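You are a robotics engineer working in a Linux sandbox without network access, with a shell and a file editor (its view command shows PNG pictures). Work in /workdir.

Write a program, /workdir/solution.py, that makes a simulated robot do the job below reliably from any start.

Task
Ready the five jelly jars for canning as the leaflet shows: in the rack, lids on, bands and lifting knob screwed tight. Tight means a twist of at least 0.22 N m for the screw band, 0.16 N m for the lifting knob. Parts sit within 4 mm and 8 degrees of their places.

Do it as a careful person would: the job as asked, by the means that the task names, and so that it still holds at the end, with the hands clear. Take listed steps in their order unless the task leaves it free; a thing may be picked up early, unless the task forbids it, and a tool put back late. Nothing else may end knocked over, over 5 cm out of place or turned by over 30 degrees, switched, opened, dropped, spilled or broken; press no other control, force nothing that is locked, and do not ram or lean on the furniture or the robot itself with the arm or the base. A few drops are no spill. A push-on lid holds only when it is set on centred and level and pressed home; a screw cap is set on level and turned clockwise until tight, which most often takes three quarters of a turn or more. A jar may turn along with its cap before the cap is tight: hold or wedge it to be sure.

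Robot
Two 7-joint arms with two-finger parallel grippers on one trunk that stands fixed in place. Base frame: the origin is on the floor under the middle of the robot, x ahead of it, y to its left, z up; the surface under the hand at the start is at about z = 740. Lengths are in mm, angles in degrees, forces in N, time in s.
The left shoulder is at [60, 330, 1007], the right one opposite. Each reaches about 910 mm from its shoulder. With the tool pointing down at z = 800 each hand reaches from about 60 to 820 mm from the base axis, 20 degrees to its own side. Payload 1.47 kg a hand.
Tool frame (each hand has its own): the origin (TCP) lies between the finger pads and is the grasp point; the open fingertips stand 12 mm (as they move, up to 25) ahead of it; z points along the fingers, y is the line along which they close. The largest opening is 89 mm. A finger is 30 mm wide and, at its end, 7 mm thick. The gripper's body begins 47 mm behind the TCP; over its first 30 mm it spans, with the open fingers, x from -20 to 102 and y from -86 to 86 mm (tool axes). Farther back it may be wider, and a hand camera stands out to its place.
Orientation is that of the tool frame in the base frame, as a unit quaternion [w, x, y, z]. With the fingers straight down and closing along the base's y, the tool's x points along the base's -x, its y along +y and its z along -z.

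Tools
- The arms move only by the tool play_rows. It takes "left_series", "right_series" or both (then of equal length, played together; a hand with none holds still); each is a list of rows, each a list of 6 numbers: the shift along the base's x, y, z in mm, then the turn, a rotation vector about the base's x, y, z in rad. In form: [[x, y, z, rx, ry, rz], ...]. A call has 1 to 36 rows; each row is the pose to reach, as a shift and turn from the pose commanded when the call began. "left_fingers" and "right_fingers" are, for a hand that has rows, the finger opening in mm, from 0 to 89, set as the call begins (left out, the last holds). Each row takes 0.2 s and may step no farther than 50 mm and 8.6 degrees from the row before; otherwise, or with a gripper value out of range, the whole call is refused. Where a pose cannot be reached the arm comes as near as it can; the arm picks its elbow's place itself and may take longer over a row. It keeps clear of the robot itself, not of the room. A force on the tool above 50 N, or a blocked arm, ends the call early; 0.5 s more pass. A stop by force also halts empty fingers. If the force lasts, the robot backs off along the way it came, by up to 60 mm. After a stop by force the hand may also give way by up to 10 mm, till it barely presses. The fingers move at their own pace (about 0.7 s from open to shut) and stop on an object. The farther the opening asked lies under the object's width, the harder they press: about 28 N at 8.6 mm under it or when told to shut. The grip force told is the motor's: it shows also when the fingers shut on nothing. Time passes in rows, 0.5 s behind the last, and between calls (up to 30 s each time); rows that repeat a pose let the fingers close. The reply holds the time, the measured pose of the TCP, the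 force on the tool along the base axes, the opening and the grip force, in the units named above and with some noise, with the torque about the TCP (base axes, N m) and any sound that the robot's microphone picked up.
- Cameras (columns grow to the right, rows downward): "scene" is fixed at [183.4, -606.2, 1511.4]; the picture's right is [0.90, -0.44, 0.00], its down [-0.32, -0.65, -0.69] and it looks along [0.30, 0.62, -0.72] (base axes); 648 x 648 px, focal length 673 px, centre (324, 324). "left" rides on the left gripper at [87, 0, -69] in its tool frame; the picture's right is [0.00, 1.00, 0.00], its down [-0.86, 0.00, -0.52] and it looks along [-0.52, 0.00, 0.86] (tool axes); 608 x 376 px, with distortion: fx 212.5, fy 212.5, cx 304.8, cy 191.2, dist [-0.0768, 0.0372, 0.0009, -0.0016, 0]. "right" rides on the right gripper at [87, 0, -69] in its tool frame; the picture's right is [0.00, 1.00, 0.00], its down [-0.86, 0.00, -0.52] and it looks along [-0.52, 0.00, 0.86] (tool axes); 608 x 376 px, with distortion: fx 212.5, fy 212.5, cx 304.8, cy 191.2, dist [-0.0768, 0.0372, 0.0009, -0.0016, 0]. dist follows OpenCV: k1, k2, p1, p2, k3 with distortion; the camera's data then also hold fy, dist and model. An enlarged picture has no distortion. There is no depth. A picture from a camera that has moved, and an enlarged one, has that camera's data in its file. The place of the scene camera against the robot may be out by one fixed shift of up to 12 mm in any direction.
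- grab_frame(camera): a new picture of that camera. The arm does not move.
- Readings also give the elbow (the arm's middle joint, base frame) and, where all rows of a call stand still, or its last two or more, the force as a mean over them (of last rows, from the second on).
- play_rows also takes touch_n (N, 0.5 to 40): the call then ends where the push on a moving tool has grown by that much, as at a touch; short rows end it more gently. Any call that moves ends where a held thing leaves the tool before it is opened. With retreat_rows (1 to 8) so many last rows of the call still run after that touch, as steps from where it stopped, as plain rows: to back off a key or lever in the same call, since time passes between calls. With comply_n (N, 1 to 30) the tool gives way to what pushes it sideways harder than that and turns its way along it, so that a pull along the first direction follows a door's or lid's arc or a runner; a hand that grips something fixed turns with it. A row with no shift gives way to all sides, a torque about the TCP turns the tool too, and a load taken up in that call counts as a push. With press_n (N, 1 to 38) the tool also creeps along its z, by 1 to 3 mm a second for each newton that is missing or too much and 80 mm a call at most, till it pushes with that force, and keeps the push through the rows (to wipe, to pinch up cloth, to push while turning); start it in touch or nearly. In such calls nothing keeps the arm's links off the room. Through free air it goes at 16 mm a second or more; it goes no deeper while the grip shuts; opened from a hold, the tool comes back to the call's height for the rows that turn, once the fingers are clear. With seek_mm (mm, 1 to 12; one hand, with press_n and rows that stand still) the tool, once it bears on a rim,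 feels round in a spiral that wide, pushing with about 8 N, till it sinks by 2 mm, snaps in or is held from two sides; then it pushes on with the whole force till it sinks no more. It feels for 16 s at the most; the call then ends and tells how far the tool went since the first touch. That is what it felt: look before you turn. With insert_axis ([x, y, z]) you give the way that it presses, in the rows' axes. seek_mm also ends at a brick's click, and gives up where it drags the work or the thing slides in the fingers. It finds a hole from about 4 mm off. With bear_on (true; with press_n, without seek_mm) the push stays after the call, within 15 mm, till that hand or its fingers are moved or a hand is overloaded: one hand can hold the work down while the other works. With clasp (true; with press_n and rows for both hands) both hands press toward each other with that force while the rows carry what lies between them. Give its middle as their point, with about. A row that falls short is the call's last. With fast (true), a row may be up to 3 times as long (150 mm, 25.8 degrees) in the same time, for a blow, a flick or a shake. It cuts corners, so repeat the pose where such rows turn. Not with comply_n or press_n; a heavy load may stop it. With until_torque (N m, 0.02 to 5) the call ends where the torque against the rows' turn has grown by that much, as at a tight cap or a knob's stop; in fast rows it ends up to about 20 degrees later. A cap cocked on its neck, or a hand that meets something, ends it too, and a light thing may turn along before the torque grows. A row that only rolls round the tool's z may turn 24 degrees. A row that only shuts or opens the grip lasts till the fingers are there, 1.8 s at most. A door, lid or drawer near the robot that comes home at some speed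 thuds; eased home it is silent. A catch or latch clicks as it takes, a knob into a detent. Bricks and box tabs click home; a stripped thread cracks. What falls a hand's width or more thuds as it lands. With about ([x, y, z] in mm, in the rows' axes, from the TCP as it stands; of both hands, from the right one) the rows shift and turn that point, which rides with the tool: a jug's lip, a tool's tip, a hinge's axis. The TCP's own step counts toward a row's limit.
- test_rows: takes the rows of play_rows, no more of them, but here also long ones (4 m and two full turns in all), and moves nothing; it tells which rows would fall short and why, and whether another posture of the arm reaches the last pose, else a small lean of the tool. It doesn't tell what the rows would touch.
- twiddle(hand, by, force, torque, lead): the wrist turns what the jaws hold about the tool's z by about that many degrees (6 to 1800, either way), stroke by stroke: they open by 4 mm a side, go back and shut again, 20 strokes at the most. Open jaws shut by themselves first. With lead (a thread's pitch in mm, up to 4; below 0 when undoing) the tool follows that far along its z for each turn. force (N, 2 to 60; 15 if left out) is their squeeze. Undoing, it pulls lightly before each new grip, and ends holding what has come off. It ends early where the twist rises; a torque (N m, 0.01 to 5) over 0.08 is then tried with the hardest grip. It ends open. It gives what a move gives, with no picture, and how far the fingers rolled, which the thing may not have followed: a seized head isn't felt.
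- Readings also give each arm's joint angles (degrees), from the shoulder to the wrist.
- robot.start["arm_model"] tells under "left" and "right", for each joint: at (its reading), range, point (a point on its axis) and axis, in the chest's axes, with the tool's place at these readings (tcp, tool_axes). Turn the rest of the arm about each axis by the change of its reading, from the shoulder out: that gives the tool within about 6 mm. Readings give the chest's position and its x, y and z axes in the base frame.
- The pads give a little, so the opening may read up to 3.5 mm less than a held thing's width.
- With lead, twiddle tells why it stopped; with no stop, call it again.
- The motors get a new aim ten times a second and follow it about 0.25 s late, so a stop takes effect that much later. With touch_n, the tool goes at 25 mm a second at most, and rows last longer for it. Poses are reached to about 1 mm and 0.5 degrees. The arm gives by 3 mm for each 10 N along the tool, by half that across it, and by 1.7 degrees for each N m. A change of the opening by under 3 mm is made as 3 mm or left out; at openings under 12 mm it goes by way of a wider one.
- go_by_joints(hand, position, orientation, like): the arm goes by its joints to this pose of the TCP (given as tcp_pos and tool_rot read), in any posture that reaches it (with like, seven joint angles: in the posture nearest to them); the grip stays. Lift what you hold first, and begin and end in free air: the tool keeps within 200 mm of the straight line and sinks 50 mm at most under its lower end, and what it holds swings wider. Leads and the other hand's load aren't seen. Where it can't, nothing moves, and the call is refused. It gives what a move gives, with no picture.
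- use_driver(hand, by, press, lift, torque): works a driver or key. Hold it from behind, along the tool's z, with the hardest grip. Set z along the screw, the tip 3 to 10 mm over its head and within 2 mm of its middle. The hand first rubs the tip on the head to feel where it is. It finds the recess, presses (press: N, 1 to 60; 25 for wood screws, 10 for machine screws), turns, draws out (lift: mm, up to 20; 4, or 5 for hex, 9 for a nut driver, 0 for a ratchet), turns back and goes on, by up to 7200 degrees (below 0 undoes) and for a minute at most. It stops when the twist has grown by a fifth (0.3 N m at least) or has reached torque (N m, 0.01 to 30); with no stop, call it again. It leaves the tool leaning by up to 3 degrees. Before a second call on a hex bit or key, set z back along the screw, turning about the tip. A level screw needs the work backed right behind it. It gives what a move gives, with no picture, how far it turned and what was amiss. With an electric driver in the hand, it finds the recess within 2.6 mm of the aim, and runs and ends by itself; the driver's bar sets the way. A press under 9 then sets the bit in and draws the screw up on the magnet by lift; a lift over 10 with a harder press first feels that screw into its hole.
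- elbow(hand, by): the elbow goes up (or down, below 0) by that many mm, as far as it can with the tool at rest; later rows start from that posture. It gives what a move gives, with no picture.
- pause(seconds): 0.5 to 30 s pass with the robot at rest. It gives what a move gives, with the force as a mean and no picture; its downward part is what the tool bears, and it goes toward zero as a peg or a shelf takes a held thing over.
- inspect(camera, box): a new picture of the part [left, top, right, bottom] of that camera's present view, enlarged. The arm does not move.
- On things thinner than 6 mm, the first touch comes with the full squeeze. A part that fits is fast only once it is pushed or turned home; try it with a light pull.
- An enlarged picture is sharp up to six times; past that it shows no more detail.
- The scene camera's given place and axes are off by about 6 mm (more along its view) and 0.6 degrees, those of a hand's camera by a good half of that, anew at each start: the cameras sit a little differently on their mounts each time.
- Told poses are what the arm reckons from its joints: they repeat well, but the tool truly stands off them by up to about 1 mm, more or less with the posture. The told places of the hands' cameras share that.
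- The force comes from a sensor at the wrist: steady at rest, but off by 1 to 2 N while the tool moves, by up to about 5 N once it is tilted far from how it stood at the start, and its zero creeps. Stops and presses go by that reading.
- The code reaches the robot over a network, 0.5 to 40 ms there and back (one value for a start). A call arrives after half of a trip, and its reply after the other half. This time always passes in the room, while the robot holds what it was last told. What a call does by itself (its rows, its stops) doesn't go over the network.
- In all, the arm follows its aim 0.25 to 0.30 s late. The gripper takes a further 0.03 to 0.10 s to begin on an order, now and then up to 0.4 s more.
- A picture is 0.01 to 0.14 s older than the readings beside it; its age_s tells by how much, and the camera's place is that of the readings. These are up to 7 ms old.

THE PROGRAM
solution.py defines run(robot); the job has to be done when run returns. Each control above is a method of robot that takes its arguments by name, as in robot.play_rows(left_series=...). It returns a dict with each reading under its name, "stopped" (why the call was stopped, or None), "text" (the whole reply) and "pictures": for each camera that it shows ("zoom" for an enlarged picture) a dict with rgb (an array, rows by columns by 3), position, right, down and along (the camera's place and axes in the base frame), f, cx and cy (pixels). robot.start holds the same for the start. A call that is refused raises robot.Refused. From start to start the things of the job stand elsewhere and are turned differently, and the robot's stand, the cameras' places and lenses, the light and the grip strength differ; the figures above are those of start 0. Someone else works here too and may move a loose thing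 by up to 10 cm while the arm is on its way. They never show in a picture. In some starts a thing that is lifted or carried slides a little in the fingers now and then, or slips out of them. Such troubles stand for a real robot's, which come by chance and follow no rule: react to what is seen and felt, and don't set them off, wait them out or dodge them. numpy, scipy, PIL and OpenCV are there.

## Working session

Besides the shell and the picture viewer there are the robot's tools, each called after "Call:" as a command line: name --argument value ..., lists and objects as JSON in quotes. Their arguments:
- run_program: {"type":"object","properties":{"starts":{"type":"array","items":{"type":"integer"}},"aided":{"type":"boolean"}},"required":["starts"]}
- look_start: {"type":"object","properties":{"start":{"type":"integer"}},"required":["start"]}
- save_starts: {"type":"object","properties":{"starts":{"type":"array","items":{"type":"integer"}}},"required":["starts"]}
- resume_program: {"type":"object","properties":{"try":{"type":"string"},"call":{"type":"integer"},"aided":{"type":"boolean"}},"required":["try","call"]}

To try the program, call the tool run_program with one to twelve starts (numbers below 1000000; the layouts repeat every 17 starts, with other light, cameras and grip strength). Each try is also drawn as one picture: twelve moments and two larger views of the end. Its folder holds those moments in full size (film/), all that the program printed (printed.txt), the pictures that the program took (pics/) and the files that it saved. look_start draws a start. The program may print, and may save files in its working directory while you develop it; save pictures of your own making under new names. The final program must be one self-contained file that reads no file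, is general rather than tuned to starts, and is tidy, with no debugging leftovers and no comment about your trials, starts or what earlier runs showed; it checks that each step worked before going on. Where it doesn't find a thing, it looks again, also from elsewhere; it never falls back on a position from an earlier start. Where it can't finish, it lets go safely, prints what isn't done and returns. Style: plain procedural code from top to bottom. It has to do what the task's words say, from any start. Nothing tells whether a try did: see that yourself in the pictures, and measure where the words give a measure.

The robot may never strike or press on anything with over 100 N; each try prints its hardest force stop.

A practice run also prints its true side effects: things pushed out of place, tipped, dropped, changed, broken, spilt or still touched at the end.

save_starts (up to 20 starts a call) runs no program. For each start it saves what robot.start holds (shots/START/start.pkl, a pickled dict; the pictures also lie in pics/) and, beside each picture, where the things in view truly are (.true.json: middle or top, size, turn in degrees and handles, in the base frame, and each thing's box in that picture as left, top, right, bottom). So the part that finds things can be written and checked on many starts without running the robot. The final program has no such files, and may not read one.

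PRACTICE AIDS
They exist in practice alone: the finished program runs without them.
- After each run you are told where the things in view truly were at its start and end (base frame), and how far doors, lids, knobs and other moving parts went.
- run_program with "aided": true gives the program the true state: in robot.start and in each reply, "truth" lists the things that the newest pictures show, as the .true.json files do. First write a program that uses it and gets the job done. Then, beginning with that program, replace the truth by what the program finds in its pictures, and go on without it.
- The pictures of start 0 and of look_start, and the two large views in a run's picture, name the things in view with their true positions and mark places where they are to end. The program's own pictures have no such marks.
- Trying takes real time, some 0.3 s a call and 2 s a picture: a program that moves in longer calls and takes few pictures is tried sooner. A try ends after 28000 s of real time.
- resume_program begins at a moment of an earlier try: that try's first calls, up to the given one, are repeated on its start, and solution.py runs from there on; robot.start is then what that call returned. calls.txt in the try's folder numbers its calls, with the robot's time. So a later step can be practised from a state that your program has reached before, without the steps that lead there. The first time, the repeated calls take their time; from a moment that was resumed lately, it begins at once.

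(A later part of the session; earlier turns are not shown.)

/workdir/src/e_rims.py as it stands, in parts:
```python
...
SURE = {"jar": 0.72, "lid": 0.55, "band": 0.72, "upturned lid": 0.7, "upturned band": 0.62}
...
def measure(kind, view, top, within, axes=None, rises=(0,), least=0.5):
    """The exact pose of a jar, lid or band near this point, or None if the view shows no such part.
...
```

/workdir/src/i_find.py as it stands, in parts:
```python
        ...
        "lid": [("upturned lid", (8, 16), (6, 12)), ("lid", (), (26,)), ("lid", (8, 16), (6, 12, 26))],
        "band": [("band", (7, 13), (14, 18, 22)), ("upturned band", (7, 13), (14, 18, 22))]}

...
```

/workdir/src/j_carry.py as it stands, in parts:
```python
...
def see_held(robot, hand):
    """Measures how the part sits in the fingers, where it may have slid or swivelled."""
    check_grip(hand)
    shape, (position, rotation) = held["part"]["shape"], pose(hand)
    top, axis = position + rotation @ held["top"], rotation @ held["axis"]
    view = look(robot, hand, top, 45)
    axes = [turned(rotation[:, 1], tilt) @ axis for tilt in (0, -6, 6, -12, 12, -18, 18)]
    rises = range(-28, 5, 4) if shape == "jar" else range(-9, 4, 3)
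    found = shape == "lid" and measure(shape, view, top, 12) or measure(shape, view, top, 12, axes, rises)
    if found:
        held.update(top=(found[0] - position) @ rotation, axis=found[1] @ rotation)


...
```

```bash
cd /workdir; cat src/e_rims.py src/f_knob.py src/g_move.py
```

```text
# ---------------------------------------------------------------- measuring round parts

# The circles that a part shows, as (radius, depth below its top, weight). A jar's third one is the jelly.
RIMS = {"jar": ((24.55, 0, 0.3), (21.35, 0, 0.2), (21.25, 8.8, 0.5)),
        "lid": ((24.1, 0, 1.0),),
        "band": ((29.0, 0, 0.5), (20.3, 0, 0.5)),
        "upturned lid": ((24.6, 3, 0.5), (20.7, 3, 0.5)),
        "upturned band": ((28.7, 0, 0.35), (26.2, 1.5, 0.25), (20.3, 14, 0.4))}

# The share of its circles that must be found to be sure of a part whose tilt and height are not known.
SURE = {"jar": 0.72, "lid": 0.55, "band": 0.72, "upturned lid": 0.7, "upturned band": 0.62}


def in_plane(middle, axis, places):
    """Points of the plane square to this axis, given as complex offsets from its middle."""
    u, v, _ = tipping(UP, axis).T
    return middle + places.real[..., None] * u + places.imag[..., None] * v


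def axes_around(axis, *tilts):
    """This axis, and others all round it at these angles."""
    frame = tipping(UP, axis)
    return [axis] + [frame @ turned(towards(a), tilt) @ UP
                     for tilt in tilts for a in np.linspace(0, 360, int(tilt), endpoint=False)]


def search_rims(kind, view, top, axes, within, rises):
    """The few poses near this one at which the edges in the picture best form the part's circles."""
    pixels_per_mm = view["f"] / np.linalg.norm(top - camera_pose(view)[0])
    soft = cv2.GaussianBlur(view["rgb"], (0, 0), 0.3 * pixels_per_mm)
    square = offsets(within + RIMS[kind][0][0] + 3, 1.0)
    seen = visible(view, in_plane(top, axes[0], square))
    poses = []
    for axis, rise in itertools.product(axes, rises):
        grid = in_plane(top + rise * axes[0], axis, square)
        fields = {depth: edge_field(sample(soft, project(view, grid - depth * axis)), seen)
                  for depth in {depth for _, depth, _ in RIMS[kind]}}
        score = sum(weight * roundness(fields[depth], radius, 1.0) for radius, depth, weight in RIMS[kind])
        score = score * (np.abs(square) <= within) - 0.003 * angle_between(axis, axes[0])
        poses.append((score.max(), grid[np.unravel_index(score.argmax(), score.shape)], axis))
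    return [pose[1:] for pose in sorted(poses, key=lambda pose: -pose[0])[:5]]


def edge_rays(view, middle, axis, radius, width, innermost):
    """Rays through the edge near each point of a circle, and how clear those edges are (0 to 1)."""
    spokes = np.exp(1j * np.radians(np.arange(0, 360, 2.0)))
    across = np.arange(-width - 0.8, width + 0.81, 0.1)
    points = in_plane(middle, axis, spokes[:, None] * (radius + across))
    profile = np.sqrt(sample(view["rgb"], project(view, points)) + 10)
    slope = np.linalg.norm(ndimage.gaussian_filter(profile, (1, 2, 0), (0, 1, 0), mode="nearest"), axis=-1)
    crests = slope * (slope == ndimage.maximum_filter1d(slope, 5, axis=1)) * (np.abs(across) <= width)
    if innermost:
        best = (crests > np.maximum(0.04, 0.3 * crests.max(1, keepdims=True))).argmax(1)
    else:
        best = (crests * np.exp(-(across / width) ** 2)).argmax(1)
    pick = (np.arange(len(spokes)), best)
    return points[pick] - camera_pose(view)[0], ramp(crests[pick], 0.02, 0.08) * visible(view, points[pick])


def trace_rims(kind, view, top, axis, level):
    """Refines a pose on the edges, if level then only sideways. First gives the share of the circles found."""
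    frame, origin = tipping(UP, axis), camera_pose(view)[0]
    q = first = np.r_[top, 0.0, 0.0]
    stiffness = [0.02, 0.02, 5, 200, 200] if level else [0.02, 0.02, 0.02, 0.5, 0.5]

    def circle(q, depth=0.0):
        axis = frame @ unit([q[3], q[4], 1.0])
        return q[:3] - depth * axis, axis

    def misses(q):
        rows = []
        for (radius, depth, _), (rays, clear) in zip(RIMS[kind], edges):
            middle, axis = circle(q, depth)
            hits = origin + rays * ((middle - origin) @ axis / (rays @ axis))[:, None]
            rows.append((np.linalg.norm(hits - middle, axis=1) - radius) * clear)
        return np.array(rows)

    def loss(q):
        return np.r_[0.25 * width * np.tanh(misses(q).ravel() / (0.25 * width)), stiffness * (q - first)]

    for width in (2.0, 1.5, 1.0, 1.0):
        edges = [edge_rays(view, *circle(q, depth), radius, width, kind == "lid") for radius, depth, _ in RIMS[kind]]
        q = least_squares(loss, q, x_scale=[1, 1, 1, 0.04, 0.04], max_nfev=15).x
    clear = np.array([clear for _, clear in edges])
    found = np.mean(clear * (np.abs(misses(q)) < (0.6 if kind == "lid" else 0.4) * clear), 1)
    return float(found @ [weight for _, _, weight in RIMS[kind]]), *circle(q)


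def measure(kind, view, top, within, axes=None, rises=(0,), least=0.5):
    """The exact pose of a jar, lid or band near this point, or None if the view shows no such part.

    Without axes to try, it is taken to stand level with its top at this height.
    """
    guesses = search_rims(kind, view, top, axes or [UP], within, rises)
    share, top, axis = max((trace_rims(kind, view, *guess, not axes) for guess in guesses), key=lambda fit: fit[0])
    return (top, axis) if share > least and not (kind == "lid" and open_jar(view, top)) else None


def open_jar(view, top):
    """Whether what looks like a lid here is the mouth of a jar."""
    face = sample(view["rgb"], project(view, in_plane(top - 4 * UP, UP, offsets(10, 1.0))))
    mouth = at_height(top, world["table"] + PLACED["jar"])
    return colours(face)["jelly"].mean() > 0.25 or abs(top[2] - mouth[2]) < 12 and bool(measure("jar", view, mouth, 8))


def measure_toppled(view, middle):
    """The pose of a jar that lies on its side near this point, seen from above; None if there is none."""
    middle, square = at_height(middle, world["table"] + 31), offsets(48, 1.0)
    grid = in_plane(middle, UP, offsets(80, 1.0))
    flat = cv2.GaussianBlur(sample(view["rgb"], project(view, grid)), (0, 0), 0.7)
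    red, green, blue = np.moveaxis(flat + 4, -1, 0)
    body = ramp(blue / green, 0.8, 0.95) * ramp(green / np.median(green), 0.85, 0.65)
    neck = ramp(green / red, 0.8, 0.95) * (1 - body)
    fits = []
    for way in range(0, 360, 3):
        place = square / np.exp(1j * np.radians(way))
        along, across = place.real, np.abs(place.imag)
        jelly = (np.abs(along + 2) < 30) & (across < 24.5)
        around = (np.abs(along + 2) < 38) & (across < 32) & ~jelly
        mouth = (np.abs(along - 34) < 4) & (across < 20)
        score = spread(body, jelly / jelly.sum() - around / around.sum()) + 0.3 * spread(neck, mouth / mouth.sum())
        fits.append((score.max(), way, grid[np.unravel_index(score.argmax(), score.shape)]))
    score, way, middle = max(fits, key=lambda fit: fit[0])
    reversed_score = max(fit[0] for fit in fits if abs(nearest_angle(fit[1] - way, 0)) > 90)
    return (middle + 36 * towards(way), towards(way)) if score > max(0.6, reversed_score + 0.17) else None


# ---------------------------------------------------------------- measuring the knob

def ring(radius, depth, angles):
    return np.array([radius * towards(angle) - depth * UP for angle in angles])


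# The corners of the knob's domed, eight-lobed head and of its stem, from the middle of its top.
LOBES = [45 * lobe + side for lobe in range(8) for side in (-2.5, 2.5)]
KNOB_PIECES = (np.concatenate([ring(*edge, LOBES) for edge in ((0, 0), (17, 4.3), (19.7, 6.3), (19.7, 17.3))]),
               np.concatenate([ring(11.6, depth, range(0, 360, 15)) for depth in (17.3, 35.5)]))
COMPASS = np.array([towards(angle)[:2] for angle in range(0, 360, 5)])


def dark_edges(view, middle):
    """Edge pixels near this point, their directions from dark to bright, and the pixels per mm there."""
    origin, axes = camera_pose(view)
    distance = (middle - origin) @ axes[:, 2]
    scale = view["f"] / distance
    logs = cv2.GaussianBlur(np.log(view["rgb"][..., 0] + 25), (0, 0), 0.3 * scale)
    down, right = (np.clip(1000 * scale * slope, -3e4, 3e4).astype(np.int16) for slope in np.gradient(logs))
    rows, columns = (index[::3] for index in np.nonzero(cv2.Canny(right, down, 60, 120, L2gradient=True)))
    pixels = np.stack([columns, rows], 1).astype(float)
    points = origin + distance * np.c_[(pixels - view["middle"]) / view["f"], np.ones(len(rows))] @ axes.T
    keep = (np.linalg.norm(points - middle, axis=1) < 42) & visible(view, points[:, None])[:, 0]
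    slopes = np.stack([right[rows, columns], down[rows, columns]], 1).astype(float)[keep]
    return pixels[keep], slopes / np.linalg.norm(slopes, axis=1, keepdims=True), scale


def outside_knob(view, top, frame, pixels):
    """How far these pixels lie outside the knob's outline, and the outward direction there."""
    beyond = np.array([pixels @ COMPASS.T - (project(view, top + piece @ frame.T) @ COMPASS.T).max(0)
                       for piece in KNOB_PIECES])
    nearer = beyond[beyond.max(2).argmin(0), np.arange(len(pixels))]
    return nearer.max(1), COMPASS[nearer.argmax(1)]


def trace_knob(views, edges, middle, frame, widths):
    """Refines the knob's pose on the edges. First gives the length of outline found in the poorest view."""
    q = first = np.r_[middle, 0.0, 0.0, 0.0]

    def place(q):
        spun = frame @ Rotation.from_rotvec(q[3:] / 20).as_matrix()
        return q[:3] + 16 * spun[:, 2], spun

    def near_outline(q, limit):
        for view, (pixels, slopes, scale) in zip(views, edges):
            distances, directions = outside_knob(view, *place(q), pixels)
            yield view, pixels[(np.abs(distances) < limit * scale) & ((directions * slopes).sum(1) > 0.85)], scale

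    def misses(q):
        rows = [outside_knob(view, *place(q), pixels)[0] / scale for view, pixels, scale in matched]
        return np.r_[np.concatenate(rows), 0.05 * (q - first)]

    for width in widths:
        matched = list(near_outline(q, width))
        q = least_squares(misses, q, loss="cauchy", f_scale=width / 4, max_nfev=6, diff_step=1e-5).x
    found = min(3 * len(pixels) / scale for _, pixels, scale in near_outline(q, 0.7))
    return found, *place(q)


def measure_knob(views, middle):
    """The pose of a standing, leaning or lying knob near this point, or None if not all views show it."""
    frames = [turned(towards(a), tilt) for tilt, step in ((0, 360), (25, 60), (67, 30)) for a in range(0, 360, step)]
    edges = [dark_edges(view, middle) for view in views]
    rough = sorted((trace_knob(views, edges, middle, frame, (9, 4)) for frame in frames), key=lambda fit: -fit[0])
    found, top, frame = max((trace_knob(views, edges, top - 16 * frame[:, 2], frame @ turned(UP, spin), (3, 1.5, 1))
                             for _, top, frame in rough[:3] for spin in (0, 15, 30)), key=lambda fit: fit[0])
    return (top, frame[:, 2]) if found > 55 else None


# ---------------------------------------------------------------- moving the arms

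def call(control, **arguments):
    reply = control(**arguments)
    now.update(reply)
    return reply


def pose(hand):
    w, x, y, z = now[hand + "_tool_rot"]
    return np.array(now[hand + "_tcp_pos"], float), Rotation.from_quat([x, y, z, w]).as_matrix()


def other(hand):
    return "left" if hand == "right" else "right"


def attitude(yaw, lean=0.0):
    """Fingers down, with the camera on the side of this bearing and the fingertips leaned toward it."""
    return turned(UP, yaw + 180) @ turned([0, 1, 0], lean) @ np.diag([-1.0, 1.0, -1.0])


def shoulder(hand):
    return np.array([60.0, 330.0 * SIDE[hand], 1007.0])


def outward(hand, point):
    return bearing(point - shoulder(hand))


def heading(hand, position, rotation):
    """The yaw of a tool pose, counted the way that the wrist gets there."""
    return nearest_angle(bearing(rotation[:, 1]) + 90, outward(hand, position))


def spare_reach(hand, position, rotation):
    """How much farther the arm could stretch in this pose."""
    wrist = position - 247 * rotation[:, 2] - shoulder(hand)
    along = wrist @ rotation[:, 2]
    return 632 - float(np.hypot(along, np.linalg.norm(wrist - along * rotation[:, 2]) - 76))


def safe_height(kind=None):
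    """How high above the table the fingers, or a part of this kind in them, clear the post."""
    return POST_TOP + {"jar": 80.0, "knob": 55.0}.get(kind, 45.0)


def route(hand, stops, step=45.0):
    """Poses a row apart from where the hand is through these poses: slow with a load, slower down among things."""
    position, rotation = pose(hand)
    poses = []
    for goal, goal_rotation in stops:
        sinking = goal[2] < min(position[2], world["table"] + safe_height(held.get("kind"))) - 2
        pace = min(step, 12.0 if sinking else 25.0 if held else step)
        yaw = heading(hand, position, rotation)
        swing = heading(hand, goal, goal_rotation) - yaw
        tilt = Rotation.from_matrix(rotation.T @ turned(UP, -swing) @ goal_rotation)
        turn = abs(swing) + np.degrees(tilt.magnitude())
        count = int(max(np.linalg.norm(goal - position) / pace, turn / 8)) + 1
        for share in np.r_[np.arange(1, count + 1) / count, 1.0]:
            poses.append((position + share * (goal - position),
                          turned(UP, share * swing) @ rotation @ (tilt ** share).as_matrix()))
        position, rotation = goal, goal_rotation
    return poses


def play(robot, routes, fingers=None, **options):
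    """Plays each hand's poses; tells whether something stopped them."""
    count = max(len(poses) for poses in routes.values())
    bases = {hand: pose(hand) for hand in routes}
    for rows in np.array_split(np.arange(count), (count + 21) // 22):
        arguments = {}
        for hand, poses in routes.items():
            chunk = [poses[min(row, len(poses) - 1)] for row in rows]
            position, rotation = bases[hand]
            arguments[hand + "_series"] = [
                np.r_[p - position, Rotation.from_matrix(r @ rotation.T).as_rotvec()].tolist() for p, r in chunk]
            if fingers is not None:
                arguments[hand + "_fingers"] = float(fingers)
            bases[hand] = chunk[-1]
        if call(robot.play_rows, **arguments, **options)["stopped"]:
            return True
    return False


def move(robot, hand, *stops, fingers=None, step=45.0):
    """Goes through these poses in free air, and makes up for a miss at the last one."""
    goal, goal_rotation = stops[-1]
    for way, leeway in ((stops, 1.5), (stops[-1:], 5.0)):
        if play(robot, {hand: route(hand, way, step)}, fingers):
            raise Trouble(f"the {hand} hand was stopped on its way")
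        position, rotation = pose(hand)
        if np.linalg.norm(position - goal) < leeway and np.trace(rotation.T @ goal_rotation) > 3 - leeway / 1000:
            return
    raise Trouble(f"the {hand} hand fell short")


def feel(robot, hand, goal, step=2.0, force=4.0):
    """Goes straight and slowly to this point; tells whether it touched something before."""
    return play(robot, {hand: route(hand, [(goal, pose(hand)[1])], step)}, touch_n=force)


def set_fingers(robot, hand, opening, **options):
    rows = [[0.0] * 6] * 2
    call(robot.play_rows, **{hand + "_series": rows, hand + "_fingers": float(opening)}, **options)
    return now[hand + "_finger_gap"]


def travel(robot, hand, position, rotation, fingers=None):
    """Goes to a pose by way of the safe height."""
    height = world["table"] + safe_height(held.get("kind"))
    start, start_rotation = pose(hand)
    stops = [(at_height(start, height), start_rotation)] if start[2] < height else []
    stops += [(at_height(position, height), rotation)] if position[2] < height else []
    move(robot, hand, *stops, (position, rotation), fingers=fingers)


def rise(robot, hand, height):
    position, rotation = pose(hand)
    if position[2] < world["table"] + height:
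        play(robot, {hand: route(hand, [(at_height(position, world["table"] + height), rotation)])})


def go_by_joints(robot, hand, position, rotation, like):
    x, y, z, w = Rotation.from_matrix(rotation).as_quat()
    try:
        call(robot.go_by_joints, hand=hand, position=position.tolist(), orientation=[w, x, y, z], like=like)
    except robot.Refused as refusal:
        raise Trouble(f"the {hand} arm can't take up its posture") from refusal


def park(robot, hand):
    """Takes the arm to its own side, above all things, with the elbow up."""
    position, rotation = np.array([380.0, 480.0 * SIDE[hand], world["table"] + 250]), attitude(0, 10)
    if np.linalg.norm(pose(hand)[0] - position) > 10:
        rise(robot, hand, 200)
        go_by_joints(robot, hand, position, rotation, [-20, -25, 0, 145, 0, 45, -20])


def sideways(hand):
    return angle_between(pose(hand)[1][:, 2], -UP) > 60


def park_both(robot):
    for hand in sorted(SIDE, key=sideways):
        park(robot, hand)


def take_turn(robot, hand):
    """Makes room for this hand, and sets its elbow right if that has wandered."""
    world["hand"] = hand
    if abs(now[hand + "_joint angles"][2]) > 45 or any(map(sideways, SIDE)):
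        park_both(robot)
    park(robot, other(hand))


def near_hand():
    """The hand on the rack's side."""
    return "left" if world["rack"][1] >= 0 else "right"


# ---------------------------------------------------------------- taking pictures

def picture_axes(picture):
    return np.stack([picture["right"], picture["down"], picture["along"]], 1).astype(float)


def note_cameras(start):
    for hand in SIDE:
        picture, (position, rotation) = start["pictures"][hand], pose(hand)
        cameras[hand] = {"mount": ((picture["position"] - position) @ rotation, np.zeros(3)),
                         "axes": rotation.T @ picture_axes(picture), "f": picture["f"],
                         "size": np.array(picture["rgb"].shape[1::-1], float)}


def look(robot, hand, point=None, half=0.0):
    """A picture by this hand's camera: all of its view, or enlarged to this far around a point."""
    camera = cameras[hand]
    middle = extent = camera["size"] / 2
    if point is not None:
        position, rotation = pose(hand)
        local = ((point - position) @ rotation - camera["mount"][0]) @ camera["axes"]
        extent = extent * np.clip(camera["f"] * half / local[2] / extent[1], 0.2, 1.0)
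        middle = np.clip(middle + camera["f"] * local[:2] / local[2], extent, camera["size"] - extent)
    box = np.r_[middle - extent, middle + extent].astype(int).tolist()
    picture = call(robot.inspect, camera=hand, box=box)["pictures"]["zoom"]
    axes = picture_axes(picture)
    return {"hand": hand, "rgb": picture["rgb"].astype(np.float32), "f": picture["f"], "axes": axes,
            "middle": np.array([picture["cx"], picture["cy"]]), "tool": axes @ camera["axes"].T,
            "tcp": pose(hand)[0], "gap": now[hand + "_finger_gap"]}


def viewpoint(hand, point, rotation, height, slant=31.0):
    """A pose at this height, within reach, whose camera sees the point this far off the tool's axis."""
    ray = rotation @ turned([0, 1, 0], -slant) @ UP
    eye = rotation @ cameras[hand]["mount"][0]
    position = point - eye + ray * (world["table"] + height + eye[2] - point[2]) / ray[2]
    while spare_reach(hand, position, rotation) < 3:
        position = position - 5 * towards(outward(hand, position))
    return position, rotation
```

```bash
cd /workdir; cat src/h_plan.py src/k_right.py src/y_run.py
```

```text
# ---------------------------------------------------------------- the loose parts

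def note_part(kind, top, axis=UP, exact=False, avoid=()):
    """Its shape tells whether a lid or band is upturned; avoid lists the tool turns that were tried on it."""
    loose.append({"kind": kind, "shape": kind, "top": top, "axis": axis, "exact": exact, "avoid": list(avoid)})


def forget(part):
    loose[:] = [each for each in loose if each is not part]


def known(kind):
    return [part for part in loose if part["kind"] == kind]


def wanted(kind):
    """How many loose parts of this kind there must be."""
    return 1 if kind == "knob" else sum(layers <= LAYERS.index(kind) for layers in filled)


def middle_of(part):
    return part["top"] - part["axis"] * SIZE[part["kind"]][1] / 2


def level(part):
    return part["axis"][2] == 1


def toppled(part):
    return part["axis"][2] < 0.7


def upturned(part):
    return part["shape"] != part["kind"]


def lies_flat(kind, top):
    """Whether this is a lid on the table or a board, where it offers only its thin rim."""
    return kind == "lid" and top[2] < world["table"] + 21


def cup_under(part):
    """The cup that a badly seated part lies in or on, or None."""
    return next((cup for cup in range(5) if apart(part["top"], rack_point(0, cup)) < 30), None)


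# ---------------------------------------------------------------- choosing grips

# Per kind: how far behind the fingertips the part is held, how far below its top, and the gap that closes on it.
GRIP = {"jar": (8.0, 30.0, 40.0), "lid": (5.0, 2.5, 42.0), "band": (4.0, 8.5, 45.0), "knob": (9.0, 12.0, 0.0)}
WAYS = list(itertools.product(SIDE, (0, 8, 15, 22, 30)))  # a hand, and its lean against the part's axis


def opening_for(kind):
    return SIZE[kind][0] + 13


@functools.cache
def gripper_points(opening):
    """Points that fill the gripper, in the tool frame, as it closes from this opening."""
    inner, tip = opening / 2, finger_reach(opening - 13)
    linkage = np.interp(opening, [0, 55, 89], [62, 76, 86])
    blocks = [(-15, 15, inner, inner + 8, tip - 8, tip), (-15, 15, inner, inner + 15, tip - 41, tip - 8),
              (-14, 14, inner + 8, (inner + 15 + linkage) / 2, -40, -26), (-14, 14, inner + 8, linkage, -70, -44),
              (-21, 28, 0, 50, -80, -49), (-37, 37, 0, 45, -250, -130), (-57, -34, 0, 25, -120, -85),
              (30, 75, 0, 13, -105, -80), (75, 108, 0, 13, -100, -68)]
    points = np.concatenate([np.stack(np.meshgrid(*[np.linspace(low, high, int((high - low) / 11) + 2)
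                                                    for low, high in np.reshape(block, (3, 2))]), -1).reshape(-1, 3)
                             for block in blocks])
    return np.concatenate([points, points * [1, -1, 1]])


def obstacles(skip_part=None, skip_cup=None, at_least=0):
    """All that stands on the table, as upright cylinders (x, y, top, radius); cups count with at_least layers."""
    things = [(*rack_point(PLATE), PLATE_RADIUS), (*rack_point(POST_TOP), 5.0)]
    things += [(*top, 19.0) for top in stands]
    for cup in range(5):
        things.append((*rack_point(CUP_TOP, cup), 32.5))
        layers = max(filled[cup], at_least)
        if layers and cup != skip_cup:
            things.append((*rack_point(PLACED[LAYERS[layers - 1]], cup), 29.0))
    for part in loose:
        if part is not skip_part:
            width, height = SIZE[part["kind"]]
            slant = np.hypot(*part["axis"][:2])
            top = at_height(middle_of(part), part["top"][2] + slant * width / 2)
            things.append((*top, width / 2 + slant * min(height / 2, 8) + 2))
    return np.array(things)


def clearance(points, things):
    """How far these points keep from the cylinders and from the leaflet, which leans back from its foot."""
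    low = points[points[:, 2] < world["table"] + POST_TOP + 20]
    near = things[np.hypot(*(things[:, :2] - points[0, :2]).T) < 280 + things[:, 3]]
    beside = np.hypot(low[:, None, 0] - near[:, 0], low[:, None, 1] - near[:, 1]) - near[:, 3]
    gaps = np.hypot(np.maximum(beside, 0), np.maximum(low[:, None, 2] - near[:, 2], 0))
    leaflet = np.interp(points[:, 1], *world["leaflet"]) + 0.45 * (points[:, 2] - world["table"]) - points[:, 0]
    return min(gaps.min(initial=30.0), leaflet.min())


def stance(hand, kind, top, axis, lean, things, avoid=()):
    """The best tool pose for holding a part at this pose with this lean, as (cost, position, rotation)."""
    width, height = SIZE[kind]
    inset, depth, _ = GRIP[kind]
    slant, aside, (cosine, sine, _) = np.hypot(*axis[:2]), 0.0, np.abs(towards(lean))
    floor = max(world["table"], top[2] - height * axis[2] - slant * width / 2)
    if lies_flat(kind, top):  # it is pinched where the fingertips come down on the surface
        aside, floor = np.clip(lean, -10, 10), floor - 10
        depth = height - inset * cosine - (15 - abs(aside)) * sine
    elif kind == "lid":
        floor -= 12
    elif kind == "band":
        depth = min(depth, height - 2.5 - inset * cosine - 15 * sine)
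    above = world["table"] + safe_height(kind)
    points = gripper_points(opening_for(kind))
    best = (np.inf, None, None)
    for yaw in (bearing(axis) if slant > 0.5 else outward(hand, top)) + np.array(sorted(range(-180, 180, 15), key=abs)):
        rotation = tipping(UP, axis) @ attitude(yaw, lean)
        position = top - depth * axis + rotation @ [aside, 0, inset - finger_reach(width)]
        spare = min(spare_reach(hand, at_height(position, z), rotation) for z in (position[2], above))
        turn = heading(hand, position, rotation) - outward(hand, position)
        cost = (turn / 100) ** 2 + (angle_between(-rotation[:, 2], UP) / 14) ** 2 + max(0, 20 - spare) / 15
        if spare < 0 or abs(turn) > 125 or cost >= best[0]:
            continue
        placed = position + points @ rotation.T
        lift = max(0.0, floor + 1.5 - placed[:, 2].min())
        room = clearance(placed + lift * UP, things)
        cost += 0.5 * lift + (max(0, 14 - room) / 4) ** 2 + 5 * sum(np.trace(rotation.T @ r) > 2.8 for r in avoid)
        if room > 2 and lift < 7.5 and cost < best[0]:
            best = (cost, position + lift * UP, rotation)
    return best


def pick_stance(hand, part, lean):
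    things = obstacles(part, cup_under(part))
    return stance(hand, part["kind"], part["top"], part["axis"], lean, things, part["avoid"])


def put_costs(kind):
    """The cups that are ready for this kind of part, and the cost of reaching each in each of the ways."""
    layer = LAYERS.index(kind)
    cups = [cup for cup in range(5) if filled[cup] == layer]
    return cups, np.array([[stance(hand, kind, rack_point(PLACED[kind], cup), UP, lean,
                                   obstacles(None, cup, layer + 1))[0] for hand, lean in WAYS] for cup in cups])


def choose(kind):
    """Which part goes to which cup next, by which hand and with which lean; None if no part can go as it lies."""
    parts = [part for part in known(kind) if not toppled(part) and not upturned(part)]
    parts = [part for part in parts if cup_under(part) is not None] or parts
    if not parts:
        return None
    picks = np.array([[pick_stance(hand, part, lean)[0] for hand, lean in WAYS] for part in parts])
    cups, puts = put_costs(kind)
    totals = np.minimum(picks[:, None] + puts[None], 1000.0)
    pairs = [(p, c, totals[p, c].argmin()) for p, c in zip(*linear_sum_assignment(totals.min(-1)))]
    pairs = [pair for pair in pairs if totals[pair] < 1000]
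    if not pairs:
        return None
    p, c, way = max(pairs, key=lambda pair: (parts[pair[0]]["exact"], WAYS[pair[2]][0] == world["hand"], -totals[pair]))
    return parts[p], cups[c], *WAYS[way]


# ---------------------------------------------------------------- setting fallen and awkward parts right

def in_holders_way(point):
    """Whether a thing here is in the way of the hand that holds the jars from the front."""
    middle = rack_point(0)
    return point[0] < middle[0] - 70 and abs(point[1] - middle[1]) < 165


def knob_hand(part, top):
    """The hand that can best take a knob that stands here with an upright tool and screw it on, and the cost."""
    post = rack_point(safe_height("knob"))
    hands = [hand for hand in SIDE if hand == near_hand() or spare_reach(hand, post, attitude(0)) > -5]
    return min(((hand, stance(hand, "knob", top, UP, 0, obstacles(part))[0]) for hand in hands), key=lambda way: way[1])


def onward_cost(part, top, axis, puts):
    """How awkward it would be to take the part on from this pose; puts are the costs of the ways to a cup."""
    kind, things = part["kind"], obstacles(part)
    if kind == "knob":
        return np.inf if in_holders_way(top - [30, 0, 0]) else knob_hand(part, top)[1]
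    if axis[2] < 1:
        return 100 + min(stance(hand, kind, top, axis, 65, things)[0] for hand in SIDE)
    return min(stance(hand, kind, top, UP, lean, things)[0] + cost for (hand, lean), cost in zip(WAYS, puts))


def plan_setting_right(part, places):
    """The hand and lean to take a part with, and its top, its axis and the tool's turn at one of these places.

    A toppled jar that can't be stood up from where it lies is laid down nearer by.
    """
    kind, things = part["kind"], obstacles(part)
    width, height = SIZE[kind]
    puts = None if kind == "knob" else put_costs(kind)[1].min(0)
    if kind == "jar" and toppled(part):
        ways = [(lean, UP) for lean in (-45, 55, 65, 75)] + [(lean, part["axis"]) for lean in (90, 105, 120)]
    else:
        ways = [(lean, UP) for lean in (0, 15, 33, -33)]
    best = (np.inf,)
    for hand, (lean, axis) in itertools.product(SIDE, ways):
        pick_cost = pick_stance(hand, part, lean)[0]
        setter, setter_lean = (other(hand), 0) if upturned(part) else (hand, lean)
        for place in places:
            top = at_height(place, world["table"] + 7 + (height if axis[2] == 1 else width) / 2) + axis * height / 2
            cost = pick_cost + apart(top, part["top"]) / 200
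            if cost < best[0]:
                put_cost, _, rotation = stance(setter, kind, top, axis, setter_lean, things)
                if cost + put_cost < best[0]:
                    way = (cost + put_cost + onward_cost(part, top, axis, puts), hand, lean, (top, axis, rotation))
                    best = min(best, way, key=lambda way: way[0])
    if best[0] == np.inf:
        raise Trouble(f"the {kind} can't be brought to a handy place")
    return best[1:]


def turn_over(robot, giver, home):
    """Passes the held lid or band to the other hand, which takes it from its far side and has it right way up."""
    taker, kind, side = other(giver), held["kind"], SIDE[near_hand()]
    (width, height), (inset, depth, closed) = SIZE[kind], GRIP[kind]
    meeting = np.minimum(rack_point(210) - [0, 170 * side, 0], [650, np.inf, np.inf])
    backs = {hand: np.array([0.0, SIDE[hand], 0.0]) for hand in SIDE}
    facing = {hand: turned([1, 0, 0], -90 * SIDE[hand]) @ attitude(-45 * side) for hand in SIDE}
    apart_poses = {hand: (meeting + 110 * backs[hand] + 70 * UP, facing[hand]) for hand in SIDE}
    rise(robot, giver, 230)
    for hand in (giver, taker):
        go_by_joints(robot, hand, *apart_poses[hand], [-20, 34, 26, 105, 85, 77, -45])
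    move(robot, giver, carrying(meeting, facing[giver], backs[giver]))
    see_held(robot, giver)
    position, rotation = pose(giver)
    top, axis = position + rotation @ (held["top"] - height * held["axis"]), -rotation @ held["axis"]
    position, rotation = top + (finger_reach(width) - inset - depth) * axis, tipping(backs[taker], axis) @ facing[taker]
    move(robot, taker, (position + 60 * axis, rotation), (position + 25 * axis, rotation), fingers=opening_for(kind))
    if not feel(robot, taker, position, step=3):
        set_fingers(robot, taker, closed)
    if gripped(taker, kind):
        world["hand"] = taker
        held["part"]["shape"], held["home"] = kind, home
        note_held(taker, top, axis)
    keeper, free = world["hand"], other(world["hand"])
    set_fingers(robot, free, opening_for(kind))
    move(robot, free, (pose(free)[0] + 60 * backs[free], pose(free)[1]), apart_poses[free], step=15)
    move(robot, keeper, apart_poses[keeper])
    park(robot, free)
    park(robot, keeper)
    if keeper == giver:
        raise Trouble(f"the {taker} hand missed the {kind}")


def set_right(robot, part):
    """Brings a part that can't be used as it lies to a bare, handy place, or first takes a close look at it."""
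    if not part["exact"]:
        return look_over(robot, part)
    places = [place for place in spot_bare_places(survey(robot)) if apart(place, rack_point(0)) > PLATE_RADIUS + 50]
    hand, lean, home = plan_setting_right(part, places[::len(places) // 100 + 1])
    take_turn(robot, hand)
    if pick(robot, hand, part, lean):
        if upturned(part):
            turn_over(robot, hand, home)
        set_down(robot, world["hand"], *home)
        park(robot, world["hand"])


# ---------------------------------------------------------------- the job

MOST_STEPS = 200
MOST_SETBACKS = 5  # mishaps without any progress between them


def take_in_scene(robot):
    """Finds the rack, calibrates both cameras on it, and notes where the leaflet and the parts are."""
    for aside in (0, 70, -70):
        views = survey(robot, aside)
        middle = spot_rack(views, TABLE_MIDDLE, TABLE_HALF)
        if middle is not None:
            break
    else:
        raise Trouble("the rack is not found")
    world["rack"] = np.r_[middle, 0.0]
    world["leaflet"] = spot_leaflet(views)
    for hand in SIDE:
        calibrate(robot, hand)
    for kind in SIZE:
        take_stock(kind, views, TABLE_MIDDLE, TABLE_HALF)


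def bring_one(robot, kind):
    """Brings a part of this kind to a cup, or first takes a close look at it or sets it right."""
    search_table(robot, kind)
    choice = choose(kind)
    if choice is None:
        return set_right(robot, known(kind)[0])
    part, cup, hand, lean = choice
    take_turn(robot, hand)
    if not part["exact"]:
        hover(robot, hand, part, lean)
    elif pick(robot, hand, part, lean):
        put(robot, hand, cup, lean)


def work_left():
    jobs = [(f"{kind}s to put in place", wanted(kind)) for kind in LAYERS]
    jobs += [("bands to tighten", len(set(range(5)) - tight)), ("knob to screw tight", int("knob" not in tight))]
    return ", ".join(f"{count} {job}" for job, count in jobs if count)


def next_step(robot):
    """Does the next thing in the leaflet's order."""
    if min(filled) < len(LAYERS):
        bring_one(robot, LAYERS[min(filled)])
    elif len(tight) < 5:
        if not tight:
            ready_knob(robot)
        tighten_one(robot)
    else:
        fit_knob(robot)


def run(robot):
    now.update(robot.start)
    note_cameras(robot.start)
    setbacks, unsure = [], False
    for _ in range(MOST_STEPS):
        try:
            if not loose and not any(filled):
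                take_in_scene(robot)
            elif unsure and min(filled) < len(LAYERS):
                review_rack(robot, near_hand(), min(filled))
            else:
                next_step(robot)
            unsure = False
        except Trouble as trouble:
            print(f"Mishap: {trouble}.")
            recover(robot)
            setbacks.append(work_left())
            unsure = True
        if not work_left() or setbacks.count(work_left()) >= MOST_SETBACKS:
            break
    recover(robot)
    print(f"Not done: {work_left()}." if work_left() else "Done.")
```

```bash
cd /workdir; cat src/l_screw.py; cat dev/mk.sh dev/res.sh; cat dev/z_dev.py 2>/dev/null || ls dev
```

```text
# ---------------------------------------------------------------- screwing

# Per kind: the turn of a stroke and of one of its rows, the push in N, and the twist in N m to reach.
SCREW = {"band": (96.0, 4.0, 4.0, 0.37), "knob": (260.0, 12.0, 10.0, 0.33)}


def twist(robot, hand, degrees, step, **options):
    """Turns the tool clockwise where it stands; tells whether something stopped it."""
    count = max(1, int(np.ceil(abs(degrees) / step)))
    rows = [[0, 0, 0, 0, 0, -np.radians(degrees) * min(row / count, 1)] for row in range(1, count + 3)]
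    return call(robot.play_rows, **{hand + "_series": rows}, **options)["stopped"]


def torque(hand):
    return now[hand + "_torque"][2]


def screw_home(robot, hand, kind, position, yaw):
    """Turns the band or knob at this grip point tight, in strokes about this yaw, and lets go of it."""
    stroke, step, press, wanted_twist = SCREW[kind]
    for _ in range(14):
        set_fingers(robot, hand, SIZE[kind][0] + 10)
        idle = [torque(hand)]
        twist(robot, hand, heading(hand, *pose(hand)) - yaw - stroke / 2, 20)
        idle.append(torque(hand))
        move(robot, hand, (position, attitude(yaw + stroke / 2)))
        zero = np.mean(idle + [torque(hand)])
        set_fingers(robot, hand, 0)
        if not gripped(hand, kind):
            raise Trouble(f"the fingers missed the {kind}")
        stopped = twist(robot, hand, stroke, step, press_n=press, until_torque=0.12)
        twists = [torque(hand) - zero]
        for creep in range(18):  # far enough for fingers that slide on a corner to come to lie on a flat
            if max(twists) < 0.1 and not (stopped and creep < 5):
                break
            twist(robot, hand, 1.5 if twists[-1] < wanted_twist else 0.2, step, press_n=press)
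            twists.append(torque(hand) - zero)
            if twists[-1] > wanted_twist:
                set_fingers(robot, hand, SIZE[kind][0] + 10)
                return
    raise Trouble(f"the {kind} does not get tight")


# ---------------------------------------------------------------- tightening the bands

def grip_post(robot, hand, yaw):
    """Takes the rack's post between the fingers, upright if the arm reaches so."""
    point = rack_point(POST_TOP - 14)
    for lean in range(0, 41, 5):
        rotation = attitude(yaw if lean == 0 else outward(hand, point), lean)
        position = point - 12 * rotation[:, 2]
        if spare_reach(hand, at_height(position, world["table"] + safe_height()), rotation) > 0:
            break
    travel(robot, hand, position + 32 * UP, rotation, fingers=36)
    if feel(robot, hand, position, step=5, force=5) or not 5 < set_fingers(robot, hand, 0) < 13:
        raise Trouble("the fingers missed the post")


def draw_rack_near(robot, hand):
    """Slides the rack by its post as far as it takes to screw on it with an upright tool."""
    find_rack(robot, hand)
    middle = rack_point(safe_height("knob"))
    goal = np.clip(middle, [470, -190, 0], [740, 190, 2000])
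    while spare_reach(hand, goal, attitude(0)) < 4:
        goal = goal - towards(outward(hand, goal))
    if apart(goal, middle) > 3:
        grip_post(robot, hand, 0)
        position, rotation = pose(hand)
        move(robot, hand, (position + goal - middle, rotation), step=4)
        set_fingers(robot, hand, 36)
        world["rack"][:2] = goal[:2]
        find_rack(robot, hand)


def holding_pose(angle, back=0.0, up=0.0):
    """The nearly level pose that holds the jar at this bearing from the post by its body, or short of that."""
    return rack_point(49.5 + up) + CUP_CIRCLE * towards(angle) - [15 + back, 0, 0], attitude(0, 77)


def cup_angle(cup):
    return nearest_angle(world["rack"][3] + 72 * cup, 180)


def bring_holder(robot, holder, angle):
    """Takes the holding hand to a little short of the jar at this bearing."""
    if not sideways(holder):
        park(robot, other(holder))
        go_by_joints(robot, holder, *holding_pose(angle, 80, 150), [20, 52, 45, 120, -130, 93, 145])
    move(robot, holder, holding_pose(angle, 62), fingers=72, step=20)


def turn_rack(robot, hand, holder, cup, end):
    """One hand holds the post as a pivot while the other takes a cup's jar round to this bearing, and keeps it."""
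    start = cup_angle(cup)
    grip_post(robot, hand, (start - end) / 2)
    move(robot, holder, holding_pose(start, 50))
    if feel(robot, holder, holding_pose(start)[0], step=5, force=6):
        raise Trouble("the fingers met something beside the jar")
    set_fingers(robot, holder, GRIP["jar"][2])
    if not gripped(holder, "jar"):
        raise Trouble("the fingers missed the jar")
    position, rotation = pose(hand)
    for angles, up in ((np.r_[start, np.linspace(start, end, int(abs(end - start) / 4) + 2)], 2.0), ([end] * 3, 2.0)):
        if play(robot, {hand: [(position, turned(UP, angle - start) @ rotation) for angle in angles],
                        holder: [holding_pose(angle, up=up) for angle in angles]}):
            raise Trouble("the rack does not turn")
    world["rack"][3] += end - start
    set_fingers(robot, hand, 36)
    move(robot, holder, holding_pose(end))


def see_band(robot, hand, top):
    """The pose of the band near this point, seen from straight above it."""
    for turn in (0, 25, -25):
        travel(robot, hand, top + 70 * UP, attitude(turn), fingers=89)
        if found := measure("band", look(robot, hand, top, 50), top, 6, [UP], (-5, 0, 5)):
            return found
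    raise Trouble("the band can't be seen")


def tighten_one(robot):
    """Turns the next jar to where one hand can hold it while the other screws its band tight."""
    if not sideways(other(world["hand"])):
        take_turn(robot, near_hand())
        draw_rack_near(robot, world["hand"])
    hand, holder = world["hand"], other(world["hand"])
    end = 180 - 36 * SIDE[hand]
    facing = sorted((cup for cup in range(5) if abs(cup_angle(cup) - 180) < 50), key=lambda c: abs(cup_angle(c) - end))
    cup = next((cup for cup in facing if cup not in tight), facing[-1])
    bring_holder(robot, holder, cup_angle(cup))
    before = rack_point(0, cup)
    find_rack(robot, hand)
    if apart(rack_point(0, cup), before) > 15:
        raise Trouble("the rack has been moved")
    turn_rack(robot, hand, holder, cup, end)
    if cup not in tight:
        top, _ = see_band(robot, hand, rack_point(PLACED["band"], cup))
        position = at_height(top, world["table"] + SCREWED["band"] + 11)
        move(robot, hand, (position + 35 * UP, attitude(48)), fingers=SIZE["band"][0] + 10)
        if feel(robot, hand, position, step=4, force=5):
            raise Trouble("the fingers met something beside the band")
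        screw_home(robot, hand, "band", position, 0)
        after, axis = see_band(robot, hand, at_height(top, world["table"] + SCREWED["band"]))
        if after[2] > max(world["table"] + SCREWED["band"] + 2.5, top[2] - 3.5) or angle_between(axis, UP) > 5:
            raise Trouble("a band has jammed before it was down")
        tight.add(cup)
    set_fingers(robot, holder, 72)
    move(robot, holder, holding_pose(end, 62), step=15)


# ---------------------------------------------------------------- the knob

def ready_knob(robot):
    """Sees to it that the knob stands upright, measured, handy and out of the way; gives it and the hand for it."""
    for _ in range(10):
        search_table(robot, "knob")
        part = known("knob")[0]
        if part["exact"] and level(part) and (len(tight) == 5 or not in_holders_way(part["top"])):
            hand, cost = knob_hand(part, part["top"])
            if cost < np.inf:
                return part, hand
        set_right(robot, part)
    raise Trouble("the knob can't be made ready")


def start_knob(robot, hand, yaw):
    """Sets the held knob on the post and gives it a first stroke."""
    stroke, step, press, _ = SCREW["knob"]
    top, rotation = rack_point(PLACED["knob"]), attitude(yaw + stroke / 2)
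    travel(robot, hand, *carrying(top + 16 * UP, rotation))
    move(robot, hand, carrying(top + 14 * UP, rotation))
    seat = carrying(top, rotation)[0]
    touched = feel(robot, hand, seat - 3 * UP, step=1.5, force=3)
    check_grip(hand)
    if not touched:
        raise Trouble("the knob does not meet the post")
    held.clear()
    world["knob on"] = True
    twist(robot, hand, 10, 2, press_n=6)
    if pose(hand)[0][2] > seat[2] + 2.5:
        call(robot.play_rows, **{hand + "_series": [[0.0] * 6] * 3}, press_n=8, seek_mm=6)
    if twist(robot, hand, stroke - 10, step, press_n=press, until_torque=0.2):
        twist(robot, hand, heading(hand, *pose(hand)) - yaw - stroke / 2 - 15, step)
        raise Trouble("the knob binds on its thread")


def see_knob_on_post(robot, hand):
    """The top of the knob as it sits on the post."""
    found = locate_knob(robot, hand, {"top": rack_point(SCREWED["knob"] + 8), "axis": UP, "exact": False})
    if not found or apart(found[0], rack_point(0)) > 6:
        raise Trouble("the knob is not seen on the post")
    return found[0]


def fit_knob(robot):
    """Takes the knob to the post, unless it is on already, and screws it tight."""
    if not world["knob on"]:
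        part, hand = ready_knob(robot)
        take_turn(robot, hand)
        if not pick(robot, hand, part, 0):
            return
        find_rack(robot, hand)
        start_knob(robot, hand, outward(hand, rack_point(0)))
    else:
        hand = world["hand"]
        take_stock("knob", survey(robot), TABLE_MIDDLE, TABLE_HALF)
        if known("knob") and look_over(robot, known("knob")[0]):
            world["knob on"] = False
            return
        take_turn(robot, hand)
        find_rack(robot, hand)
        travel(robot, hand, see_knob_on_post(robot, hand) + 4 * UP, attitude(0), fingers=70)
    position = at_height(pose(hand)[0], world["table"] + SCREWED["knob"] + 4)
    screw_home(robot, hand, "knob", position, outward(hand, rack_point(0)))
    if see_knob_on_post(robot, hand)[2] > world["table"] + SCREWED["knob"] + 4:
        raise Trouble("the knob does not sit down on the post")
    tight.add("knob")
#!/bin/sh
cd /workdir; cat src/*.py dev/z_dev.py "$@" > solution.py && python -m py_compile solution.py
#!/bin/sh
# dev/res.sh RUN STATE: builds solution.py for resuming at that state
cd /workdir; python - "$@" <<'P'
import sys,glob
f=glob.glob(f'runs/{sys.argv[1]}*/state_{sys.argv[2]}_*.pkl')[0]; n=int(f.split('_')[-1][:-4])
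open('tmp/resume.py','w').write(f'RESUME = ({n}, {open(f,"rb").read()!r})\n'); print(f,n)
P
shift 2; dev/mk.sh tmp/resume.py "$@"


# ================= development logging
import pickle, time, traceback
np.set_printoptions(precision=1, suppress=True, linewidth=200)
VIEWS = []
def say(*a): print(f"[{now.get('clock', 0):.0f}|{NCALL[0]}]", *a)
NCALL = [0]
def _wrap(name, before=None, after=None):
    inner = globals()[name]
    def outer(*a, **k):
        if before: before(*a, **k)
        r = inner(*a, **k)
        if after: after(r, *a, **k)
        return r
    globals()[name] = outer
def _truth(kind, top):
    ts = [t for t in now.get('truth', []) if t['name'].endswith(kind)]
    return min(ts, key=lambda t: np.linalg.norm(np.array(t['centre']) - top)) if ts else None
def _call(r, control, **k):
    NCALL[0] += 1
    odd = [l for l in r['text'].split('\n') if any(w in l for w in ('reach', 'sound', 'heard', 'left the', 'slip', 'short', 'itself', 'clear', 'gave', 'give'))]
    if odd or (r['stopped'] and 'touch_n' not in k and 'until_torque' not in k): say('  !!', r['stopped'], ' | '.join(odd)[:260])
def _look(v, robot, hand, point=None, half=0):
    VIEWS.append({**v, 'rgb': cv2.imencode('.jpg', v['rgb'].astype(np.uint8), [1, 97])[1], 'n': NCALL[0], 'P': point, 'mount': cameras[hand]['mount'], 'truth': now.get('truth'), 'held': dict(held)})
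SH = [0]; DEPTH = [0]; SN = []
_wrap('search_rims', after=lambda r, *a: SN.append(len(r)))
def _trace(r, *a): SH.append(r[0])
def _knob(r, views, middle): say('   knob', len(views), round(max(SH[-9:])), r and (r[0], r[1] * 100)); SH.clear()
def _measure(r, kind, view, top, within, axes=None, rises=(0,), least=0):
    DEPTH[0] -= 1; n = SN.pop(); q = max(SH[-n:]); del SH[-n:]
    if DEPTH[0] and r is None: return
    s = f"   {kind} {view['hand'][0]} {'free' if axes else 'level'} q{q:.2f} "
    if r is None: say(s + f"NOT FOUND near {top}"); return
    kind = kind.split()[-1]; t = _truth(kind, r[0]); s += f"{r[0]} d{r[0]-top} tilt {angle_between(r[1], UP):.1f}"
    if t: s += f" err {r[0] - r[1] * SIZE[kind][1] / 2 - t['centre']} t{t['tilt']}"
    say(s)
def _rack(r, robot, hand):
    t = _truth('rack', rack_point(0))
    say('   rack', hand[0], None if r is None else len(r[1][1]), world['rack'], (world['rack'][:2] - t['centre'][:2], t['yaw']) if t else '')
def _feel(r, robot, hand, goal, **k): say('   feel', r, pose(hand)[0] - goal, now[hand + '_ft_force'])
_wrap('call', after=_call); _wrap('look', after=_look); _wrap('trace_rims', after=_trace); _wrap('measure', before=lambda *a: DEPTH.__setitem__(0, DEPTH[0] + 1), after=_measure)
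_wrap('trace_knob', after=_trace); _wrap('measure_knob', after=_knob)
_wrap('twist', after=lambda r, robot, hand, d, step, **k: k and say('   twist', d, bool(r), pose(hand)[0], round(heading(hand, *pose(hand))), now[hand + '_ft_force'], 'T', torque(hand), torque(other(hand)), now[hand + '_finger_gap'], pose(other(hand))[0], now[other(hand) + '_ft_force']))
_wrap('play', after=lambda r, robot, routes, *a, **k: len(routes) == 2 and not a and say('   both', *[(pose(h)[0] - routes[h][-1][0], now[h + '_ft_force']) for h in routes]))
_wrap('holding', after=lambda r, hand: r or not held or say('   NOT holding', now[hand + '_finger_gap']))
_wrap('measure_toppled', after=lambda r, v, m: say('   toppled', r, (lambda t: t and (t['centre'], t['yaw'], t['tilt']))(_truth('jar', m))))
_wrap('plan_setting_right', after=lambda r, part, places: say('right', part['shape'], part['top'], part['axis'] * 100, len(places), r[:2], r[2][0], r[2][1], 'tool', r[2][2][:, 2] * 100))
_wrap('turn_over', after=lambda r, *a: say('   turned over'))
_wrap('set_down', after=lambda r, robot, hand, *a: say('   set down', np.array(now[hand + '_joint angles']).astype(int)))
_wrap('set_fingers', after=lambda r, robot, hand, o, **k: k and say('   pinch', r, pose(hand)[0], now[hand + '_ft_force']))
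_wrap('gripped', after=lambda r, hand, kind: r or say('   NOT gripped', kind, now[hand + '_finger_gap'], now[hand + '_grasp_force']))
_wrap('turn_rack', before=lambda robot, hand, holder, cup, end: say('turn', cup, round(cup_angle(cup)), end), after=lambda r, robot, hand, holder, *a: say('   turned', now[hand + '_ft_force'], now[holder + '_ft_force'], pose(holder)[0], np.array(now[holder + '_joint angles']).astype(int)))
_wrap('sight_rack', after=_rack); _wrap('feel', after=_feel)
_wrap('fit_mount', after=lambda r, s: say('mount', r[0][0], np.degrees(r[0][1]), r[1], round(r[2], 2)))
_wrap('take_stock', after=lambda r, kind, *a: say('stock', kind, [p['top'][:2].astype(int).tolist() for p in loose if p['kind'] == kind]))
_wrap('spot_leaflet', after=lambda r, v: say('leaflet', r[1][::10].astype(int)))
_wrap('pick', before=lambda robot, hand, part, lean: say('pick', part['kind'], hand, lean), after=lambda r, robot, hand, *a: say('   gap', now[hand + '_finger_gap'], now[hand + '_grasp_force'], np.array(now[hand + '_joint angles']).astype(int)))
_wrap('put', before=lambda robot, hand, cup, lean: say('put', cup))
_wrap('see_held', before=lambda robot, hand: held.update(was=(held['top'], held['axis'])), after=lambda r, robot, hand: say('   held moved', held['top'] - held['was'][0], round(angle_between(held['axis'], held['was'][1]), 1)))
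def snapshot(): return pickle.dumps((cameras, world, [{**p, 'views': [], 'exact': p['exact'] and p['kind'] != 'knob'} for p in loose], stands, filled, [], tight))
def restore(blob):
    c, w, l, s, f, v, t = pickle.loads(blob); cameras.update(c); world.update(w); loose[:] = l; stands[:] = s; filled[:] = f; tight.update(t)
    for p in loose:
        p.setdefault('shape', p['kind'])
def _snap(tag):
    open(f'state_{tag}_{NCALL[0]}.pkl', 'wb').write(snapshot()); say('== state', tag)
_wrap('take_in_scene', after=lambda r, robot: _snap('scene')); 
LAST = [None]
def _step(r, robot):
    key = (min(filled), len(tight))
    if key != LAST[0]: LAST[0] = key; _snap('%d%d' % key)
_wrap('next_step', after=_step)
_nc = note_cameras
def note_cameras(start):
    if 'RESUME' in globals(): restore(RESUME[1]); NCALL[0] = RESUME[0]
    else: _nc(start)
_run = run
def run(robot):
    try: (globals().get('dev_run') or _run)(robot)
    except Exception: say(traceback.format_exc()); print(traceback.format_exc()[-300:])
    finally: pickle.dump(VIEWS, open('views.pkl', 'wb')); say('END', filled)
LOG = open('log.txt', 'w'); _print = print
def say(*a): _print(f"[{now.get('clock', 0):.0f}|{NCALL[0]}]", *a, file=LOG, flush=True)
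def print(*a): say(*a); _print(f"[{now.get('clock', 0):.0f}|{NCALL[0]}]", *a)
```

```bash
cd /workdir; python - <<'P'
import re
p='src/i_find.py'; s=open(p).read()
s=s.replace('''"band": [("band", (7, 13), (14, 18, 22)), ("upturned band", (7, 13), (14, 18, 22))]}''','''"band": [("upturned band", (7, 13), (14, 18, 22)), ("band", (7, 13), (14, 18, 22))]}''')
open(p,'w').write(s)
p='src/e_rims.py'; s=open(p).read()
s=s.replace('"upturned band": 0.62}','"upturned band": 0.64}')
open(p,'w').write(s)
p='src/j_carry.py'; s=open(p).read()
s=s.replace('''    found = shape == "lid" and measure(shape, view, top, 12) or measure(shape, view, top, 12, axes, rises)
''','''    found = shape == "lid" and measure(shape, view, top, 12)
    found = found or measure(shape, view, top, 12, axes, rises, SURE[shape] - 0.05)
''')
open(p,'w').write(s)
P
cat tmp/few.py; dev/mk.sh; grep -h "held moved" -B1 runs/031*/log.txt | grep -E "(jar|band|lid) [lr] (free|level)" | awk '{print $2,$4,$5}' | sort | awk '{k=$1" "$2; q=substr($3,2)+0; if(!(k in mn)||q<mn[k])mn[k]=q; n[k]++; if(q<0.67)c[k]++} END{for(k in n)print k,n[k],mn[k],c[k]}'
```

```text
MOST_SETBACKS = 3
band free 47 0.72 
lid free 1 0.95 
lid level 49 0.53 8
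jar free 57 0.78 
```

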